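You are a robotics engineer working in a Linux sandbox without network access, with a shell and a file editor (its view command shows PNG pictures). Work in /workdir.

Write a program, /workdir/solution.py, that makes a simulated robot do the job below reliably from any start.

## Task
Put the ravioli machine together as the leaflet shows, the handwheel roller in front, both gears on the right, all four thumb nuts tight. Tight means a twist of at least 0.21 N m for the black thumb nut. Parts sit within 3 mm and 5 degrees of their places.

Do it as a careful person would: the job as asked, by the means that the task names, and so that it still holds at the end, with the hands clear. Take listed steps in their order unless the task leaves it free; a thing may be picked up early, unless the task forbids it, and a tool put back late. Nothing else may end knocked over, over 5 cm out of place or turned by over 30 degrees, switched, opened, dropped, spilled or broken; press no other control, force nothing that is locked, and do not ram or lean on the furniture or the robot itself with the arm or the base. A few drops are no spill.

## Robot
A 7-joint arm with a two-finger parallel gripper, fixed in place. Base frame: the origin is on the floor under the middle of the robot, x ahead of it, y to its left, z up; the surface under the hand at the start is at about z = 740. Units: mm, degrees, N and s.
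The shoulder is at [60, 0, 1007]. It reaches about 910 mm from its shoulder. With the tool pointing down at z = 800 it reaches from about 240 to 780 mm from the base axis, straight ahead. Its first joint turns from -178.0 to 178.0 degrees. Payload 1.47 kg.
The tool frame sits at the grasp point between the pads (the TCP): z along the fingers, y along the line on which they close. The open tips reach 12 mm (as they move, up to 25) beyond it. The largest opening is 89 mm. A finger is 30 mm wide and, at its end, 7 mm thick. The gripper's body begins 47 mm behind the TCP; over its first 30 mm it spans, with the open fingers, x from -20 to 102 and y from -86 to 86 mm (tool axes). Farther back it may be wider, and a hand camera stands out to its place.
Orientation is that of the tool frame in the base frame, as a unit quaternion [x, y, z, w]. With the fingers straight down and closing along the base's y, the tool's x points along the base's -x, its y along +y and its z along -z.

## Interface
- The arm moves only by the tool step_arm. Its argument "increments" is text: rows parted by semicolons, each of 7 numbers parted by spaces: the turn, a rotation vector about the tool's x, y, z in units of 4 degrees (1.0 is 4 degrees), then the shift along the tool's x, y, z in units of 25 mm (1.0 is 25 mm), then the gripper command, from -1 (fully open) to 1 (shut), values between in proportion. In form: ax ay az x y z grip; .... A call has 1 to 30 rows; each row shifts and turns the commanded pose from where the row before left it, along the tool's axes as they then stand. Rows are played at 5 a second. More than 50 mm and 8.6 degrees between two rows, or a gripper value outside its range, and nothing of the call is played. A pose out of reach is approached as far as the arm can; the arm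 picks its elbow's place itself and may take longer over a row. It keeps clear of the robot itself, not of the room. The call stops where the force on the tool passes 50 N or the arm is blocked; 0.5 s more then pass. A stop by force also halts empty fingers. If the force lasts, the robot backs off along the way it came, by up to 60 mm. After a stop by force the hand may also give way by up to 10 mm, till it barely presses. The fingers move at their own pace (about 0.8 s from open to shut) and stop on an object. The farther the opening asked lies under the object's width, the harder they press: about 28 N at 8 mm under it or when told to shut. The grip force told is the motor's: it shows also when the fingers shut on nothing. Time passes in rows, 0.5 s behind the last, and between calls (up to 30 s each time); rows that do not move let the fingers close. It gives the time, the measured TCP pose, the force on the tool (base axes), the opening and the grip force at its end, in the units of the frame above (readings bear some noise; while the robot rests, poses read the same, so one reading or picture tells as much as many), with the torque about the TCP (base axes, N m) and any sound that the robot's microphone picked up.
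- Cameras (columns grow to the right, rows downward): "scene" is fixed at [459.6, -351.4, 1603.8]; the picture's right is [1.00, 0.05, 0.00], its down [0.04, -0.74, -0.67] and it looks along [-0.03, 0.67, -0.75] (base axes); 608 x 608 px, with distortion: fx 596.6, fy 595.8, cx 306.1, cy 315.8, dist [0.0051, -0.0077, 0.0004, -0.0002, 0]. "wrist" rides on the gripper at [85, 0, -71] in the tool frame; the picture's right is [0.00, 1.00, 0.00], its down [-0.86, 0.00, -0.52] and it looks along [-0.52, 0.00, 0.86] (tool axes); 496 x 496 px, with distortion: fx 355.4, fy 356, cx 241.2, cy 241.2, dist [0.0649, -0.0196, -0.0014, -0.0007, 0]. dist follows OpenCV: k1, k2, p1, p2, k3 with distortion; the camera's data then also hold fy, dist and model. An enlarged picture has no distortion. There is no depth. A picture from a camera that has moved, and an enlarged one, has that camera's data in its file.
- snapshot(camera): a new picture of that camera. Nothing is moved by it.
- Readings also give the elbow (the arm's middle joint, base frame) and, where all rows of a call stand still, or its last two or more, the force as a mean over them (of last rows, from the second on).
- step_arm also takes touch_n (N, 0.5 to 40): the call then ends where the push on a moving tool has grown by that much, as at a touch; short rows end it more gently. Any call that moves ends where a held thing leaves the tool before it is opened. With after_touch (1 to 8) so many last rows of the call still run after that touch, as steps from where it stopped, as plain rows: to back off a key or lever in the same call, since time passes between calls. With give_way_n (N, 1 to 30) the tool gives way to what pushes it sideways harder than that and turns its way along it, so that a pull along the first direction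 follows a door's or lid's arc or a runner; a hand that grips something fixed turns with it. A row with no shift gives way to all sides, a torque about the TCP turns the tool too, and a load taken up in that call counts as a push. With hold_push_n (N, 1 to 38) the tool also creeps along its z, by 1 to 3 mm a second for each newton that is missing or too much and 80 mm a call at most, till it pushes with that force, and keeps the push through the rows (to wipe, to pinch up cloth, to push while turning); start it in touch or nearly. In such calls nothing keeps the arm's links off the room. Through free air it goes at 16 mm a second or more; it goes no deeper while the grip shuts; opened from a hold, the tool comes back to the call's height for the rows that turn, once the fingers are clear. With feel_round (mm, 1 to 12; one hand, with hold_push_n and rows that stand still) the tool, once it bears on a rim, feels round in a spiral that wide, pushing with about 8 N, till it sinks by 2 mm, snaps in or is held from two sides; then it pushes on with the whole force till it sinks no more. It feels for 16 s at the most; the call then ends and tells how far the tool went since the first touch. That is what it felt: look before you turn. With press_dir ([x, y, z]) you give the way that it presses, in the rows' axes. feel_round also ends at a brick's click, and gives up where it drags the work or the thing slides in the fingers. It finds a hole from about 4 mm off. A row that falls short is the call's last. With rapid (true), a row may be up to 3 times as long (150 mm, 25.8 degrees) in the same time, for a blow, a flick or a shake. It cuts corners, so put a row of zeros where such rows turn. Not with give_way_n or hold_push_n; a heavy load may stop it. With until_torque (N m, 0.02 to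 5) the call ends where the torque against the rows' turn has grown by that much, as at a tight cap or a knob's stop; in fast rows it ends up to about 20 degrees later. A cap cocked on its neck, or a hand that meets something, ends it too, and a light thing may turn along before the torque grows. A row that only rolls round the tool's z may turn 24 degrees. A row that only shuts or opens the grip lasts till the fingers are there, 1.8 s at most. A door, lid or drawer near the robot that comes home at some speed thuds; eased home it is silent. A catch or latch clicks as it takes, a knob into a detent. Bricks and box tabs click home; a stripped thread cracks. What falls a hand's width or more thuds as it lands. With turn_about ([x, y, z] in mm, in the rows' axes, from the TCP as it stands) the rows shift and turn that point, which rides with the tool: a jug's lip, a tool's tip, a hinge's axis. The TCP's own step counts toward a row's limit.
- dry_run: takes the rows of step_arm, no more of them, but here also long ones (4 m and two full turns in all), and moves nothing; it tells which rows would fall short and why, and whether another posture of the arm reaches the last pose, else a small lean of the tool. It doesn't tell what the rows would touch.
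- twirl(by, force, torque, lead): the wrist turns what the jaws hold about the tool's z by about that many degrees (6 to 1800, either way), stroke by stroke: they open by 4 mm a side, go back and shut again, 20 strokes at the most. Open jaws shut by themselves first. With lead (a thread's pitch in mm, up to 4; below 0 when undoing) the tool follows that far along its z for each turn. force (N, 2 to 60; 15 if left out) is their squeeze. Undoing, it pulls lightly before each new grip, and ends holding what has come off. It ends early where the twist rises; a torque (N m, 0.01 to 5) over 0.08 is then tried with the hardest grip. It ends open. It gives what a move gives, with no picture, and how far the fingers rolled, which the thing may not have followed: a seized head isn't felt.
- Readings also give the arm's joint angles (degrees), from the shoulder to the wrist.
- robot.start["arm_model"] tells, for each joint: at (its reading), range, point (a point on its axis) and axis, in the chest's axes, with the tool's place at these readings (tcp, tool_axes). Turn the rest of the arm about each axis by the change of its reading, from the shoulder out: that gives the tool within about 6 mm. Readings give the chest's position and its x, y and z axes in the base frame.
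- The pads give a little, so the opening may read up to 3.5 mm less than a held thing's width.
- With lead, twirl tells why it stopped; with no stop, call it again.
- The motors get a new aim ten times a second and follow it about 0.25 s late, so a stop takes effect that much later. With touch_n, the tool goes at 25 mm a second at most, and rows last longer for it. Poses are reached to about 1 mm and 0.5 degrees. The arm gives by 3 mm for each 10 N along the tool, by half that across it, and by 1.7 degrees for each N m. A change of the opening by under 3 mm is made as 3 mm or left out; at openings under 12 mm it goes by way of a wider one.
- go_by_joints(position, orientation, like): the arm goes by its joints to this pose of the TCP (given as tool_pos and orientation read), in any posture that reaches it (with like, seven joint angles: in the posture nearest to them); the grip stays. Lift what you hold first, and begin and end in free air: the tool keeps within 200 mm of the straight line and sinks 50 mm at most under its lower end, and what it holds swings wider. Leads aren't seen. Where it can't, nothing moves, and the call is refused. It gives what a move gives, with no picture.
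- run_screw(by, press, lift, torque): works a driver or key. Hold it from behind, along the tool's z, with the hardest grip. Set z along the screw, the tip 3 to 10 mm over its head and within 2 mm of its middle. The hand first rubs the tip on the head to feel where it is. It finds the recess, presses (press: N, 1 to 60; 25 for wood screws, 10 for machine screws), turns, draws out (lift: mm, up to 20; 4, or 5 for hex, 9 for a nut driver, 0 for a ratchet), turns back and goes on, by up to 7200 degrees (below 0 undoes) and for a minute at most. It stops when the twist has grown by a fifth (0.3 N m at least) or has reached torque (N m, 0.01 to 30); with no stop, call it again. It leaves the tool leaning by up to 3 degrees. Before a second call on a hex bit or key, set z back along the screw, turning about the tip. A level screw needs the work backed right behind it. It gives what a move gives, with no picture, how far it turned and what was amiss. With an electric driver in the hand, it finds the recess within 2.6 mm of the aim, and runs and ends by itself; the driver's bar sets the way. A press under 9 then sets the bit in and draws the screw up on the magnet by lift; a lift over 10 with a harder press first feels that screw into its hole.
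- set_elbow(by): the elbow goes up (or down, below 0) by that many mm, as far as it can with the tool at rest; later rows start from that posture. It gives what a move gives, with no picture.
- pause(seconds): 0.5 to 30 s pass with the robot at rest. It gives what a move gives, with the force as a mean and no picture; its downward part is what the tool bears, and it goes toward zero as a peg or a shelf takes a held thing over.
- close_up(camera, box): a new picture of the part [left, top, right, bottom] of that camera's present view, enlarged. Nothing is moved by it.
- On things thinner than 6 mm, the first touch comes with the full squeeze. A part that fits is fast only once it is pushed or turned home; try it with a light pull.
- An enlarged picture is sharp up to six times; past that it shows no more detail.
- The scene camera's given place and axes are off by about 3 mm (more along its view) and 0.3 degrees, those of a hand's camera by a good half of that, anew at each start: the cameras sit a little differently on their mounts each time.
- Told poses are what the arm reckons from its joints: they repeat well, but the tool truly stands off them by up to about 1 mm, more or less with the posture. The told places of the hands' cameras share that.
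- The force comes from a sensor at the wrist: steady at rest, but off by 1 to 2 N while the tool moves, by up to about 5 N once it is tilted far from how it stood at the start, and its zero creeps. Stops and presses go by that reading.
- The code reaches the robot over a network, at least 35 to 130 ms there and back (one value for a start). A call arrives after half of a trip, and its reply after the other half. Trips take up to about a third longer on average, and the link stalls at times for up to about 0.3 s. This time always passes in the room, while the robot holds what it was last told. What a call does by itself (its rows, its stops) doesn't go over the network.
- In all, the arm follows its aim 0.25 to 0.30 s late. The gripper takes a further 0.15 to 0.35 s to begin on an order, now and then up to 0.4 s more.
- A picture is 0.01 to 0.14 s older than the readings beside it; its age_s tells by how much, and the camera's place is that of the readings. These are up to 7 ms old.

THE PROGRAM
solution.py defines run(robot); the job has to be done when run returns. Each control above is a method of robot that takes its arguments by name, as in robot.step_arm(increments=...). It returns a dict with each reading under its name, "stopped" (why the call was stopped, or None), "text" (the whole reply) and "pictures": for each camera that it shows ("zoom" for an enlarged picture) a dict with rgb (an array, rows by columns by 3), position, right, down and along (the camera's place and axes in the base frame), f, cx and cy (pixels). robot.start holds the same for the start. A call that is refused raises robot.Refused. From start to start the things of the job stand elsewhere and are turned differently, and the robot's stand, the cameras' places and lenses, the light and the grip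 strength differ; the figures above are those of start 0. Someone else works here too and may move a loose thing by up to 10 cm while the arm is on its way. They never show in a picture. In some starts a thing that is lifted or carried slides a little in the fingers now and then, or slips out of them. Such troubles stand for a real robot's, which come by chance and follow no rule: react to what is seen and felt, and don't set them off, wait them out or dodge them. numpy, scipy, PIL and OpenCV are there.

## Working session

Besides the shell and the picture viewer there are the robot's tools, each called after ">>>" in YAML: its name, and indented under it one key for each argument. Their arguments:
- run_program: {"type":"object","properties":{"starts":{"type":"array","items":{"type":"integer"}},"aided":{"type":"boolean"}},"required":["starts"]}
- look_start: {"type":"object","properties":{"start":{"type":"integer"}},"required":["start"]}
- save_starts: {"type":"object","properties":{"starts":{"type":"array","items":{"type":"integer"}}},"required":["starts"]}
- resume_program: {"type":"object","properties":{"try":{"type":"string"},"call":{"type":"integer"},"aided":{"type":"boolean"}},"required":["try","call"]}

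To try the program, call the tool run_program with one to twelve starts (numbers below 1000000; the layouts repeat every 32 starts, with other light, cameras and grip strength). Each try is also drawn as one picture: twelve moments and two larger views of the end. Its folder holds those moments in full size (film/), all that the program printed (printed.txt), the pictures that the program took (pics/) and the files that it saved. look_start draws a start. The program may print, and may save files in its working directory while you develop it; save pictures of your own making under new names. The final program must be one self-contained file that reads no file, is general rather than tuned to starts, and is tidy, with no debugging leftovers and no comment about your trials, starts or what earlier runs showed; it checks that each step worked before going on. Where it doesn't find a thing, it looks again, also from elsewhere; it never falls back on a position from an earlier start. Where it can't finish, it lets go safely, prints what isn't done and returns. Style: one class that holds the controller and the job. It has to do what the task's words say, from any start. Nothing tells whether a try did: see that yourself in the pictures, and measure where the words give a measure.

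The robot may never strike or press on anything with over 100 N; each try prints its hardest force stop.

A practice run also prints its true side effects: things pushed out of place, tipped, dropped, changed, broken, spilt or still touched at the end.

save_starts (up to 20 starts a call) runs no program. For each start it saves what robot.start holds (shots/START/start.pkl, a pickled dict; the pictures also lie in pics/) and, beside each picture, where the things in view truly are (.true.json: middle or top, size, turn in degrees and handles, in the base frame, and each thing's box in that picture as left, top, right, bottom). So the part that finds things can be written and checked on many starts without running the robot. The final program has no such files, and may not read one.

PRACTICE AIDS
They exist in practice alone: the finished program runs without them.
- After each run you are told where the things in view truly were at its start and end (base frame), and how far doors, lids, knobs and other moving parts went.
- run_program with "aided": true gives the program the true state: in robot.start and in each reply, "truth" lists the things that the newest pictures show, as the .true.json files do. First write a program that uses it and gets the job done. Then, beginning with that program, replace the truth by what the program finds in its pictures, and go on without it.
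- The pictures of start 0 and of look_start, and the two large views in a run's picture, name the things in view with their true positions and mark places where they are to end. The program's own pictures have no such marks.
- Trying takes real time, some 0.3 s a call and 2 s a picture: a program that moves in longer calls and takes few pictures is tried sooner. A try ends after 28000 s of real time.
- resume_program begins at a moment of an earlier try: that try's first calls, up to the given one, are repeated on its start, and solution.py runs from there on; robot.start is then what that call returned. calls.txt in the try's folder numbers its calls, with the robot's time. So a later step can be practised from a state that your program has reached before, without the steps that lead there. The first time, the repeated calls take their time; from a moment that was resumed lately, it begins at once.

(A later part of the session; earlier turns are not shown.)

```bash
cd /workdir; cat src/p5_kit.py src/p6_plan.py
```

```text
# ---------------------------------------------------------------------------
# The kit: how each thing lies, how it can be held, and where it goes

ROCKS = (0, -7, 7, -14, 14)


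def spins(axis, count):
    return [turn(axis, 360 * index / count) for index in range(count)]


def pinch(edge, closing, entry, width, bites, offsets=(0,), steepest=60, cost=0.0, firm=True):
    """Grips on a body of this width, entered from the middle of one of its edges.  The fingers'
    foremost corner goes as deep as the bite; the first bite is the best.  A grip that is not
    firm will only do for moving the part to a better spot."""
    base = pose_of([np.cross(closing, entry), closing, entry], edge)
    pitches = range(-steepest, steepest + 1, 15)
    grips = []
    for bite, offset, pitch, flip in itertools.product(bites, offsets, pitches, spins(Z, 2)):
        sin = np.sin(np.radians(pitch))
        tips = base @ shift(offset + 15.5 * sin, 0, bite - 16 * abs(sin)) @ turn(Y, pitch) @ flip
        grips.append(Record(
            tool=tips @ shift(z=-fingertip(width)), width=width, firm=firm,
            cost=cost + abs(pitch) / 18 + abs(bite - bites[0]) / 6 + abs(offset) / 20))
    return grips


def bearing_grips():
    grips = pinch(11 * Z + 16.5 * Y, X, -Y, 25, (19, 14), cost=1)
    grips += pinch(11 * Z + 12.5 * X, Y, -X, 33, (19,), cost=2)
    for edge, entry in ((22 * Z, -Z), (0 * Z, Z)):
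        grips += pinch(edge, X, entry, 25, (14, 17, 11, 8)) + pinch(edge, Y, entry, 33, (17, 14))
    for spin in spins(Z, 24)[1:6] + spins(Z, 24)[7:12]:
        width = round(np.abs(spin[:2, 0]) @ (25, 33))
        grips += pinch(22 * Z, spin[:3, 0], -Z, width, (18,), cost=2, firm=False)
    return grips


def roller_grips():
    return pinch(0 * Z, Y, -Z, 52, (14, 9, 5), (0, -20, 20), 30)


def guard_grips():
    return (pinch(50 * Z, Y, -Z, 4, (12, 17, 9), (0, -25, 25, -50, 50))
            + pinch(25 * Z + 2 * Y, Z, -Y, 50, (3.2,), steepest=30, cost=4))


def bar_grips():
    return (pinch(12 * Z, X, -Z, 24, (8.5,), (0, -20, 20, -40, 40), 45)
            + pinch(28 * Z, Y, -Z, 8, (14,), steepest=45, cost=5))


def nut_grips():
    """The pads bear on two lobes each.  To be turned, a nut is held along its axis."""
    closing, other = turn(Z, 22.5)[:3, :2].T
    return (pinch(19 * Z, closing, -Z, 27, (15,), steepest=0)
            + pinch(19 * Z, closing, -Z, 27, (15, 11), firm=False)
            + pinch(0 * Z, closing, Z, 27, (15,), firm=False)
            + pinch(12 * Z + 13.4 * other, closing, -other, 27, (20,), cost=1, firm=False))


def pan_grips():
    return (pinch((0, 73.5, 20), Y, -Z, 3, (13, 16), (0, -20, 20, -40, 40), 45)
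            + pinch((63.5, 0, 20), X, -Z, 3, (13, 16), (0, -20, 20, -40, 40), 45))


def hopper_grips():
    slant = unit((0, -11.5, -64.4))
    return (pinch(65 * Z, Y, -Z, 56, (20,), (0, -20, 20))
            + pinch((0, 26.5, 65), np.cross(X, slant), slant, 3, (18,), (0, -20, 20), cost=1)
            + pinch((51.5, 0, 65), X, -Z, 3, (15,), cost=2))


def kit(count, headings, cell, height=0, grips=(), twins=spins(Z, 2), rests=(np.eye(4),),
        drop=0, landing=(0, 0, 0), rocks=(0,)):
    """count, headings, cell, height: how many there are, and how to search for them.
    twins: turns that leave the part as it is.  rests: how it can lie on the table.
    drop: how far it may slide into its seat after the fingers let go.
    landing: where it is let go, from its seat.  rocks: leans that the pads put up with."""
    return Record(count=count, headings=headings, cell=cell, usual=shift(z=height), grips=grips,
                  twins=np.array(twins), rests=list(rests), drop=drop, landing=shift(*landing),
                  rocks=rocks)


def bearing_kit(drop):
    return kit(4, range(0, 180, 10), 1.5, grips=bearing_grips(), drop=drop, rocks=ROCKS,
               rests=[np.eye(4), shift(z=22) @ turn(X, 180), shift(-11, 0, 12.5) @ turn(Y, 90),
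                      shift(0, 11, 16.5) @ turn(X, 90)])


def roller_kit():
    return kit(1, range(0, 360, 3), 2.5, 36, roller_grips(), spins(X, 48), [shift(z=26)], 3)


KIT = {
    'leaflet': kit(1, range(-30, 31, 2), 4.0),
    'handwheel roller': roller_kit(),
    'plain roller': roller_kit(),
    'cradle': kit(1, range(0, 180, 3), 2.5),
    'guard': kit(2, range(0, 180, 2), 2.0, 6, guard_grips(), drop=15, rocks=ROCKS,
                 rests=[np.eye(4), shift(0, 25, 2) @ turn(X, 90)]),
    'rack': kit(1, range(0, 180, 4), 2.5),
    'pan': kit(1, range(0, 180, 3), 2.5, grips=pan_grips(), landing=(0, -22, 4)),
    'hopper': kit(1, range(0, 180, 3), 2.0, grips=hopper_grips()),
    'bar': kit(2, range(0, 180, 3), 2.0, grips=bar_grips()),
    'blue bearing': bearing_kit(16),
    'white bearing': bearing_kit(0),
    'nut': kit(4, range(0, 45, 11), 1.5, grips=nut_grips(), twins=spins(Z, 8), landing=(0, 0, 9),
               rests=[np.eye(4), shift(z=19) @ turn(X, 180),
                      shift(0, 12, 13.4) @ turn(X, 90) @ turn(Z, 22.5)])}


def corners(y, z):
    return [shift(85 * side, y * end, z) for side in SIDES for end in (1, -1)]


# The leaflet's steps, in the frame's axes: x to the right, y to the back.
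STEPS = [('pan', [shift(z=8)]),
         ('white bearing', corners(26.5, 76)),
         ('plain roller', [shift(0, 26.5, 98)]),
         ('handwheel roller', [shift(0, -26.5, 98)]),
         ('blue bearing', corners(26.5, 98)),
         ('guard', [shift(0, 60, 68), shift(0, -60, 68)]),
         ('bar', [shift(-85, 0, 120), shift(85, 0, 120)]),
         ('nut', corners(60, 132)),
         ('hopper', [shift(z=132)])]


# ---------------------------------------------------------------------------
# Planning

STANDOFF = 90.0
REGRIP = 7.0
LEAST_GAP = 0.7
FREE_AIR = 25.0
FLOOR = box(both(2000), both(2000), (0, TABLE))
LEAFLET_ROOM = box(both(350), (170, 500), (0, 310))


def raised_floor(height):
    return moved(FLOOR, shift(z=height))


def raised(pose, height):
    return shift(z=height) @ pose


def gaps_at(solids, hull, poses, most=30.0):
    """The gap between a hull and the solids at each of the poses."""
    poses = np.asarray(poses)
    centres, radii = hull
    points = centres @ poses[:, :3, :3].transpose(0, 2, 1) + poses[:, None, :3, 3]
    low, high = points.min((0, 1)), points.max((0, 1))
    extent = (solids[:, 12:15, None] * np.abs(solids[:, 3:12].reshape(-1, 3, 3))).sum(1)
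    near = np.abs(solids[:, :3] - (low + high) / 2) < (high - low) / 2 + extent + most + radii.max()
    return clearances(solids[near.all(1)], points, radii, most)


def free_height(solids, hull, pose, margin):
    """How far over the pose the hull is clear of the solids for good."""
    heights = np.arange(0, 200, 4.0)
    tight = gaps_at(solids, hull, [raised(pose, height) for height in heights], margin) < margin
    return heights[tight].max(initial=0) + 4


def exits(arm, solids, hull, pose):
    """Poses in free air over this one that a straight line joins to it."""
    inward = unit((arm.shoulder - pose[:3, 3]) * (1, 1, 0))
    steps = np.array([lift * Z + pull * inward for lift in (0, 25, 55, 95, 150, 220)
                      for pull in (0, 35, 80) if pull <= lift])
    poses = np.array([shift(*step) @ pose for step in steps])
    joints = postures(arm, poses)
    easy, within = np.isfinite(strain(arm, joints)), stretch(arm, joints) < arm.stretch - 8
    least = min(gaps_at(solids, hull, [pose])[0] - 1, 10)
    found = {}
    for index in np.flatnonzero(within & (gaps_at(solids, hull, poses) > FREE_AIR)):
        line = [shift(*part * steps[index]) @ pose for part in np.linspace(0, 1, 8)]
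        if steps[index, 2] not in found and gaps_at(solids, hull, line).min() > least:
            found[steps[index, 2]] = Record(pose=poses[index], joints=joints[index], easy=easy[index],
                                            length=np.linalg.norm(steps[index]))
    return found.values()


def make_place(arm, kind, pose, is_seat=False, rocks=(0,)):
    """All ways to hold a part at this pose, with what each asks of the arm.  Rows are the
    part's twins and leans, columns its grips; check_hold adds the cost of a tight squeeze."""
    grips = KIT[kind].grips
    pads = shift(z=18)
    leans = np.array([pads @ turn(X, angle) @ inverse(pads) for angle in rocks])
    tools = pose @ KIT[kind].twins[:, None, None] @ np.array([grip.tool for grip in grips])
    tools = (tools @ leans[:, None]).reshape(-1, len(grips), 4, 4)
    cost = np.full(tools.shape[:2], np.inf)
    maybe = tools[..., 2, 2] < -0.4
    if is_seat:
        maybe = (tools[..., 2, 2] < 0.05) & [grip.firm for grip in grips]
    for lift, back, share in ((0, 0, 0.5), (0, STANDOFF, 0.25), (70, 0, 0.25)):
        more = strain(arm, postures(arm, raised(tools[maybe], lift) @ shift(z=-back)))
        cost[maybe] = np.nan_to_num(cost[maybe], posinf=0) + share * more
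        maybe = np.isfinite(cost)
    cost += np.tile(np.abs(rocks) / 2, len(KIT[kind].twins))[:, None]
    return Record(kind=kind, pose=pose, is_seat=is_seat, tools=tools, cost=cost, holds={})


def opening_for(place, grip):
    return max(grip.width + 6, 13) if place.is_seat else max(grip.width + 10, 20)


def hand_gaps(solids, opening, tools):
    """The hand's gap at each pose; the table, whose height is well known, may come closer."""
    centres, radii = hull = hand_shape(opening).hull
    tools = np.asarray(tools)
    lowest = (tools[:, 2, :3] @ centres.T - radii).min(1) + tools[:, 2, 3]
    return np.minimum(gaps_at(solids, hull, tools, 10), 2 * (lowest - TABLE))


def check_hold(arm, solids, place, grip, tool):
    """The cost of the squeeze that the hand gets into here, and how far over the place it has
    to let go."""
    opening = opening_for(place, grip)
    drops = np.arange(KIT[place.kind].drop * place.is_seat, -1, -1.5).clip(0)
    if hand_gaps(solids, opening, [raised(tool, drops[0])])[0] < LEAST_GAP:
        return np.inf, 0
    gaps = np.minimum.accumulate(hand_gaps(solids, opening, [raised(tool, drop) for drop in drops]))
    costs = np.where(gaps < LEAST_GAP, np.inf, 4 * np.exp(-gaps / 2.5) + 0.2 * drops)
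    drop = drops[costs.argmin()]
    backward = np.array([tool @ shift(z=-back) for back in (0, 12, 30, 55, STANDOFF)])
    upward = [raised(tool, drop + lift) for lift in (12, 28, 48, 70, 100)]
    part = moved(SHAPES[place.kind].solids, place.pose)
    gap = min(gaps_at(part, hand_shape(opening).hull, backward, 5).min(),
              hand_gaps(solids, opening, raised(backward[1:], drop)).min(),
              hand_gaps(solids, grip.width, upward).min())
    if gap > LEAST_GAP:
        gap = min(gap, clearances(solids, *arm_spheres(arm, postures(arm, tool[None])))[0])
    return (costs.min() + 2 * np.exp(-gap) if gap > LEAST_GAP else np.inf), drop


def best_route(source, stages, seat):
    """The cheapest way from the source to the seat, laid down twice at most: its cost, and
    the place and grip of each taking and laying."""
    effort = np.array([grip.cost for grip in KIT[seat.kind].grips])
    table = np.array([stage.cost.min(0) for stage in stages])
    held, laid = [source.cost.min(0) + effort], []
    for _ in range(2 if stages else 0):
        laid.append(held[-1] + table)
        held.append((laid[-1].min(1)[:, None] + table).min(0) + effort + REGRIP)
    totals = np.array(held) + seat.cost.min(0)
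    regrips, grip = np.unravel_index(totals.argmin(), totals.shape)
    route = [(seat, grip)]
    for costs in laid[:regrips][::-1]:
        stage = (costs.min(1) + table[:, grip]).argmin()
        route += [(stages[stage], grip), (stages[stage], costs[stage].argmin())]
        grip = route[-1][1]
    return totals.min(), [(source, grip)] + route[::-1]


def plan(arm, solids, source, stages, seat, limit=np.inf):
    """The cost of the best route whose holds are all clear, and its first taking and laying."""
    while True:
        cost, route = best_route(source, stages, seat)
        if cost >= limit:
            return np.inf, None, None
        holds = [(place, (place.cost[:, grip].argmin(), grip)) for place, grip in route]
        unchecked = [(place, key) for place, key in holds if key not in place.holds]
        if not unchecked:
            return (cost, *(place.holds[key] for place, key in holds[:2]))
        place, key = unchecked[-1 if unchecked[-1][0] is seat else 0]
        grip, tool = KIT[place.kind].grips[key[1]], place.tools[key]
        more, drop = check_hold(arm, solids, place, grip, tool)
        place.cost[key] += more
        place.holds[key] = Record(grip=grip, tool=tool, drop=drop, is_seat=place.is_seat,
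                                  opening=opening_for(place, grip))


def stages_for(arm, solids, kind, region):
    """Free places on the table, inside the outline region, to lay a part down and grip anew."""
    xs, ys = (np.arange(low, high, 25.0) for low, high in zip(region.min(0), region.max(0)))
    spots = np.array([(x, y, TABLE + 8) for x in xs for y in ys
                      if cv2.pointPolygonTest(region, (x, y), False) > 0])
    size = np.linalg.norm(SHAPES[kind].hull[0][:, :2], axis=1).max()
    merit = (clearances(solids, spots[:, None], 0.0, size + 70)
             - 0.15 * np.abs(np.linalg.norm(spots[:, :2] - arm.shoulder[:2], axis=1) - 520))
    poses = []
    for _ in range(3):
        x, y, _ = spots[merit.argmax()]
        merit[np.hypot(spots[:, 0] - x, spots[:, 1] - y) < 100] = -np.inf
        poses += [shift(x, y, TABLE) @ spin @ rest for spin in spins(Z, 10)
                  for rest in KIT[kind].rests]
    free = gaps_at(solids, SHAPES[kind].hull, poses) > 10
    return [make_place(arm, kind, pose) for pose in itertools.compress(poses, free)]
```

```bash
cd /workdir; cat src/p1_geometry.py src/p2_shapes.py
```

```text
"""Put the ravioli machine together as the leaflet shows.

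The program fits shape models to the edges in the hand camera's pictures, plans
each grip against those shapes and the arm's reach, sets each part in under a
force guard and looks again to see that it sits.  Units: mm, degrees, N.
"""
import itertools
from functools import lru_cache
from types import SimpleNamespace as Record

import cv2
import numpy as np
from scipy.spatial.transform import Rotation

TABLE = 740.0
X, Y, Z = np.eye(3)
SIDES = (-1, 1)


# ---------------------------------------------------------------------------
# Poses (4 x 4 matrices)

def shift(x=0.0, y=0.0, z=0.0):
    pose = np.eye(4)
    pose[:3, 3] = x, y, z
    return pose


def turn(axis, degrees):
    pose = np.eye(4)
    pose[:3, :3] = cv2.Rodrigues(np.radians(degrees) * np.asarray(axis, float))[0]
    return pose


def pose_of(axes, origin):
    """The pose whose x, y and z axes are the rows of axes."""
    pose = shift(*origin)
    pose[:3, :3] = Rotation.from_matrix(np.transpose(axes)).as_matrix()
    return pose


def inverse(pose):
    return np.linalg.inv(pose)


def apply(pose, points):
    return np.asarray(points, float) @ pose[:3, :3].T + pose[:3, 3]


def unit(vectors):
    vectors = np.asarray(vectors, float)
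    return vectors / (np.linalg.norm(vectors, axis=-1, keepdims=True) + 1e-12)


def rotation_vector(pose):
    return Rotation.from_matrix(pose[..., :3, :3]).as_rotvec(degrees=True)


def apart(first, second):
    """Distance and angle between two poses."""
    step = inverse(first) @ second
    return np.linalg.norm(step[:3, 3]), np.linalg.norm(rotation_vector(step))


# ---------------------------------------------------------------------------
# Solids: rows of centre (3), axes (9), half sizes (3) and 1 for a cylinder

def box(xs, ys, zs, is_round=0):
    limits = np.sort([xs, ys, zs], axis=1).astype(float)
    return np.r_[limits.mean(1), np.eye(3).ravel(), np.diff(limits)[:, 0] / 2, is_round][None]


def moved(solids, pose):
    solids = solids.copy()
    solids[:, :3] = apply(pose, solids[:, :3])
    solids[:, 3:12] = (solids[:, 3:12].reshape(-1, 3, 3) @ pose[:3, :3].T).reshape(-1, 9)
    return solids


def along(start, end, across=X):
    """A pose at start whose z axis points to end, and the distance to end."""
    way = np.subtract(end, start, dtype=float)
    side = unit(np.cross(way, across if abs(unit(way) @ across) < 0.9 else np.roll(across, 1)))
    return pose_of([np.cross(side, unit(way)), side, unit(way)], start), np.linalg.norm(way)


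def rod(start, end, radius):
    pose, length = along(start, end)
    return moved(box((-radius, radius), (-radius, radius), (0, length), 1), pose)


def beam(start, end, wide, thick, beyond=0):
    """A box from start to end that is wide along x."""
    pose, length = along(start, end)
    return moved(box((-wide / 2, wide / 2), (-thick / 2, thick / 2),
                     (-beyond, length + beyond)), pose)


def distance(solid, points):
    """Signed distance of the points from one solid."""
    local = np.abs((points - solid[:3]) @ solid[3:12].reshape(3, 3).T)
    if solid[15]:
        local[:, 0] = np.hypot(local[:, 0], local[:, 1])
        local[:, 1] = 0
    local -= solid[12:15]
    outside = np.maximum(local, 0)
    return np.sqrt(np.einsum('ij,ij->i', outside, outside)) + np.minimum(local.max(1), 0)


def clearances(solids, points, radii, most=30.0):
    """Least gap to the solids for each set of spheres (sets x spheres x 3), up to most."""
    flat = points.reshape(-1, 3)
    sizes = np.broadcast_to(radii, points.shape[:2]).ravel()
    owner = np.repeat(np.arange(len(points)), points.shape[1])
    gaps = np.full(len(points), float(most))
    columns, reach = np.ascontiguousarray(flat.T), sizes + most
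    for solid in solids:
        extent = solid[12:15] @ np.abs(solid[3:12].reshape(3, 3))
        near = np.flatnonzero(np.abs(columns[0] - solid[0]) < extent[0] + reach)
        for axis in (2, 1):
            near = near[np.abs(columns[axis, near] - solid[axis]) < extent[axis] + reach[near]]
        if len(near):
            np.minimum.at(gaps, owner[near], distance(solid, flat[near]) - sizes[near])
    return gaps


def hidden(solids, points, eye, grow):
    """Which points lie behind one of the solids (grown by so much), seen from the eye."""
    if not len(solids) or not len(points):
        return np.zeros(len(points), bool)
    axes = solids[:, 3:12].reshape(-1, 3, 3).transpose(0, 2, 1)
    half = np.maximum(solids[:, None, 12:15] + grow, 0.05)
    start = (points - solids[:, None, :3]) @ axes
    way = (eye - points) @ axes + 1e-9
    first, second = (-half - start) / way, (half - start) / way
    enter, leave = np.minimum(first, second).max(2), np.maximum(first, second).min(2)
    a = (way[..., :2] ** 2).sum(2)
    b = (way[..., :2] * start[..., :2]).sum(2)
    root = np.sqrt(np.maximum(b * b - a * ((start[..., :2] ** 2).sum(2) - half[..., 0] ** 2), 0))
    is_round = solids[:, 15:] > 0
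    enter = np.where(is_round, np.maximum(enter, (-b - root) / a), enter)
    leave = np.where(is_round, np.minimum(leave, (-b + root) / a), leave)
    return ((enter < leave) & (leave > 0) & (enter < 1)).any(0)


def surface(solid, spacing, inset=0.0):
    """Points on the surface of one solid."""
    half = np.maximum(solid[12:15] - inset, 0.01)
    steps = [np.linspace(-1, 1, int(np.ceil(2 * h / spacing)) + 1) for h in half]
    grid = np.stack(np.meshgrid(*steps), -1).reshape(-1, 3)
    grid = grid[np.abs(grid).max(1) > 0.999]
    if solid[15]:
        flat = grid[:, :2]
        flat *= np.abs(flat).max(1, keepdims=True) / (np.hypot(*flat.T)[:, None] + 1e-9)
    return (grid * half) @ solid[3:12].reshape(3, 3) + solid[:3]


def spheres(solids, finest=4.0):
    """Centres and radii of spheres that line the solids, the coarser the bulkier."""
    centres, radii = [], []
    for solid in solids:
        thinnest = solid[12:15].min()
        radius = 0.0 if thinnest < 5 else min(0.6 * thinnest, 10.0)
        centres.append(surface(solid, max(finest, 1.5 * radius), 0.85 * radius))
        radii.append(np.full(len(centres[-1]), radius))
    return np.vstack(centres), np.concatenate(radii)


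# ---------------------------------------------------------------------------
# Shapes: solids, the edges that show in a picture, and colours

def chain(corners, closed=True):
    corners = np.asarray(corners, float)
    edges = np.stack([corners, np.roll(corners, -1, 0)], 1)
    return edges if closed else edges[:-1]


def level(outline, z, closed=True):
    return chain(np.insert(np.asarray(outline, float), 2, z, 1), closed)


def prism(outline, axis, ends):
    faces = [np.insert(np.asarray(outline, float), axis, end, 1) for end in ends]
    return np.concatenate([chain(faces[0]), chain(faces[1]), np.stack(faces, 1)])


def rectangle(xs, ys):
    return [(xs[0], ys[0]), (xs[1], ys[0]), (xs[1], ys[1]), (xs[0], ys[1])]


def circle(centre, radius, axis=2):
    angles = np.linspace(0, 2 * np.pi, int(np.clip(2.5 * radius, 12, 36)), endpoint=False)
    outline = 1.01 * radius * np.c_[np.cos(angles), np.sin(angles)]
    return chain(np.insert(outline, axis, 0, 1) + centre)


def mirrored(edges, axis):
    return np.concatenate([edges, edges * (1 - 2 * np.eye(3)[axis])])


def both(limit):
    return -limit, limit


def samples(edges, spacing):
    """Points along the edges, and the way that the edge runs at each."""
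    ways = edges[:, 1] - edges[:, 0]
    counts = np.maximum(1, np.round(np.linalg.norm(ways, axis=1) / spacing)).astype(int)
    index = np.repeat(np.arange(len(edges)), counts)
    part = np.concatenate([(np.arange(n) + 0.5) / n for n in counts])
    return edges[index, 0] + ways[index] * part[:, None], unit(ways[index])


def shape(solids, edges, spacing, tubes=(), colours=(), walls=None):
    """tubes: (start, end, radius) of round bodies, whose outline depends on the view.
    colours: (name, solids).  walls: what hides the edges, if not the solids."""
    solids = np.vstack(solids)
    points, ways = samples(np.concatenate(edges), spacing)
    skins = {name: np.vstack([surface(solid, 2 * spacing, 1.0) for solid in np.vstack(bodies)])
             for name, bodies in colours}
    return Record(solids=solids, walls=solids if walls is None else np.vstack(walls),
                  points=points, ways=ways, spacing=spacing, tubes=tubes, skins=skins,
                  hull=spheres(solids, 2 * spacing))


def frame_shape():
    half = [(75, 8), (75, 120), (42, 120), (40, 117), (40, 76), (13, 76), (13, 117), (11, 120)]
    plate = half + [(-y, z) for y, z in half[::-1]]
    edges = [mirrored(prism(plate, 0, (77.2, 93)), 0), level(rectangle(both(100), both(85)), 5.5)]
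    red, studs, tubes = [box(both(100), both(85), (0, 8))], [], []
    for side in SIDES:
        xs = (77 * side, 93 * side)
        red += [box(xs, both(75), (0, 76)), box(xs, both(13), (76, 120)),
                box((100 * side, 118 * side), both(12), (0, 5)),
                box((67 * side, 77 * side), both(50), (8, 12)),
                box(both(66), (77 * side, 81 * side), (8, 12))]
        for end in SIDES:
            x, y = 85 * side, 60 * end
            red += [box(xs, (40 * end, 75 * end), (76, 120)),
                    box((71.2 * side, 77 * side), (y - 6, y + 6), (62, 118))]
            studs.append(rod((x, y, 120), (x, y, 148), 4))
            tubes.append(((x, y, 122), (x, y, 146), 4))
            edges.append(circle((x, y, 148), 3))
    return shape(red + studs, edges, 4.0, tubes, [('red', red)])


def bearing_shape(colour):
    """The white ones have their groove on top, the blue ones below."""
    grooved, plain, floor, wall = (22, 0, 15.7, 19.5) if colour == 'white' else (0, 22, 6.3, 2.5)
    ear = [(12.5, 6), (12.5, 16.5), (8.5, 16.5), (8.5, 13)]
    half = ear + [(-x, y) for x, y in ear[::-1]]
    groove = [(-6, grooved), (-6, wall), (-2.5, floor), (2.5, floor), (6, wall), (6, grooved)]
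    edges = [mirrored(level(half, grooved), 1),
             level(half + [(-x, -y) for x, y in half], plain),
             mirrored(chain([(12.5, y, z) for y, z in groove], False), 0),
             mirrored(chain([(-12.5, 2.5, floor), (12.5, 2.5, floor)], False), 1),
             mirrored(np.array([[(x, y, 2), (x, y, 20)] for x, y in half[1:3] + half[5:7]]), 1)]
    solids = [box(both(12.5), both(13), (plain, floor))]
    for side in SIDES:
        solids.append(box(both(12.5), (6 * side, 13 * side), (floor, grooved)))
        solids += [box((8.5 * end, 12.5 * end), (12 * side, 16.5 * side), (0, 22)) for end in SIDES]
    return shape(solids, edges, 1.5, colours=[(colour, solids)])


def roller_shape(handwheel):
    """The origin is the middle of the drum; the gear is at +x."""
    bodies = [(-50, 50, 26), (104, 114, 25.5), (-108 if handwheel else -99, 104, 6),
              (-71, -67, 9), (67, 71, 9)] + [(-128, -108.5, 25)] * handwheel
    solids = [rod((a, 0, 0), (b, 0, 0), radius) for a, b, radius in bodies]
    edges = [circle((x, 0, 0), radius, 0) for a, b, radius in bodies for x in (a, b)]
    tubes = [((a, 0, 0), (b, 0, 0), radius) for a, b, radius in bodies]
    colours = [('yellow', solids[1:2])] + [('black', solids[5:])] * handwheel
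    return shape(solids, edges, 3.0, tubes, colours)


def guard_shape():
    solids = [box(both(76), both(2), (0, 50))]
    outline = [(-76, 50), (76, 50), (76, 3), (73, 0), (-73, 0), (-76, 3)]
    return shape(solids, [prism(outline, 1, both(2))], 3.0, colours=[('yellow', solids)])


def bar_shape():
    solids = [box(both(12), both(75), (0, 12)), rod((0, 0, 12), (0, 0, 28), 4)]
    edges = [prism(rectangle(both(12), both(75)), 2, (0, 12)), circle((0, 0, 28), 2)]
    edges += [circle((0, 60 * side, z), 4.8) for side in SIDES for z in (0, 12)]
    return shape(solids, edges, 3.0, [((0, 0, 13), (0, 0, 24), 4)])


def nut_shape():
    knob, collar = rod((0, 0, 5), (0, 0, 19), 13), rod((0, 0, 0), (0, 0, 5), 9)
    angles = np.radians(np.arange(0, 360, 7.5))
    star = (13.25 + 1.25 * np.cos(8 * angles))[:, None] * np.c_[np.cos(angles), np.sin(angles)]
    edges = [level(star, 19), level(star, 5), circle((0, 0, 19), 4.7), circle((0, 0, 0), 9),
             circle((0, 0, 0), 4.7)]
    return shape([rod((0, 0, 5), (0, 0, 19), 14.2), collar], edges, 1.5,
                 colours=[('black', [knob]), ('yellow', [collar])], walls=[knob, collar])


def hopper_shape():
    edges = [level(rectangle(both(53), both(28)), 65), level(rectangle(both(50), both(25)), 65)]
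    solids = []
    for side in SIDES:
        tab = [(56 * side, 14), (97 * side, 14), (97 * side, -14), (56 * side, -14)]
        edges += [level(tab, 3, False), circle((85 * side, 0, 3), 5),
                  mirrored(chain([(53, 28 * side, 65), (53, 16.5 * side, 0)], False), 0),
                  chain([(-53, 16.5 * side, 0), (53, 16.5 * side, 0)], False)]
        xs = (50 * side, 53 * side)
        solids += [beam((0, 15 * side, 0.3), (0, 26.5 * side, 64.7), 106, 3),
                   box((50 * side, 97 * side), both(14), (0, 3)),
                   box(xs, both(17), (0, 25)), box(xs, both(21), (25, 45)),
                   box(xs, both(25), (45, 65))]
    return shape(solids, edges, 3.0)


def pan_shape():
    corner = [(64.3, 67), (62, 72), (57, 74.3)]
    half = corner + [(-x, y) for x, y in corner[::-1]]
    outline = np.array(half + [(-x, -y) for x, y in half])
    solids = [box(both(65), both(75), (0, 2))]
    for side in SIDES:
        solids += [box((62 * side, 65 * side), both(75), (0, 20)),
                   box(both(65), (72 * side, 75 * side), (0, 20))]
    return shape(solids, [level(outline, 20), level(rectangle(both(57.5), both(67.5)), 2.5)], 3.0)


def cradle_shape():
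    wood = [box(both(90), both(65), (0, 6))]
    edges = [level(rectangle(both(90), both(65)), 6)]
    for side in SIDES:
        xs = (80 * side, 90 * side)
        wood.append(box(xs, both(65), (6, 30)))
        for ys in ((-65, -46.5), both(33.5), (46.5, 65)):
            wood.append(box(xs, ys, (30, 42)))
            edges.append(level(rectangle(xs, ys), 42))
    return shape(wood, edges, 3.0, colours=[('wood', wood)])


def leaflet_shape():
    lean = shift(z=6) @ turn(X, -30)
    sheet = np.insert(rectangle(both(210), (0, 298)), 1, 0, 1)
    return shape([moved(box(both(210), (0, 8), (0, 298)), lean), box(both(210), (0, 192), (0, 3))],
                 [chain(apply(lean, sheet))], 6.0)


def rack_shape():
    wood = [box(both(50), both(32), (0, 16))]
    return shape(wood, [prism(rectangle(both(50), both(32)), 2, (0, 16))], 3.0,
                 colours=[('wood', wood)])


SHAPES = {'frame': frame_shape(), 'leaflet': leaflet_shape(),
          'cradle': cradle_shape(), 'rack': rack_shape(),
          'pan': pan_shape(), 'white bearing': bearing_shape('white'),
          'blue bearing': bearing_shape('blue'), 'plain roller': roller_shape(False),
          'handwheel roller': roller_shape(True), 'guard': guard_shape(), 'bar': bar_shape(),
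          'nut': nut_shape(), 'hopper': hopper_shape()}


def solids_of(things, which='solids'):
    return np.vstack([np.empty((0, 16))] +
                     [moved(getattr(SHAPES[thing.kind], which), thing.pose) for thing in things])


# ---------------------------------------------------------------------------
# The hand, in the tool's axes

def fingertip(opening):
    """How far the tips reach beyond the TCP; the fingers swing on links."""
    return np.sqrt(50 ** 2 - (opening / 2 - 10.5) ** 2) - 24.9


@lru_cache(maxsize=None)
def hand_shape(opening):
    half, tip = opening / 2, fingertip(opening)
    solids = [box((-23, 27), both(50), (-100, -47)), box(both(32), both(46), (-140, -85)),
              rod((0, 0, -140), (0, 0, -230), 40), box((-57, -32), both(17), (-121, -79)),
              moved(box(both(13), both(14), both(13)), shift(90, 0, -81) @ turn(Y, -31)),
              rod((82, 0, -88), (33, 0, -121), 7)]
    for side in SIDES:
        joint, elbow = (0, side * (half + 11.5), tip - 46), (0, side * (half + 27), tip - 62)
        knuckle = (0, side * (46 + 0.42 * opening), -43 - 0.27 * opening)
        solids += [box(both(16), (side * half, side * (half + 7)), (tip - 40, tip)),
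                   box(both(8.5), (side * (half + 7), side * (half + 14)), (tip - 42, tip - 8)),
                   beam(joint, elbow, 28, 14, 6), beam(joint, (0, side * 18, -60), 28, 12),
                   beam(elbow, knuckle, 14, 12, 5), beam(knuckle, (0, side * 42, -80), 14, 12)]
    solids = np.vstack(solids)
    return Record(solids=solids, hull=spheres(solids))
```

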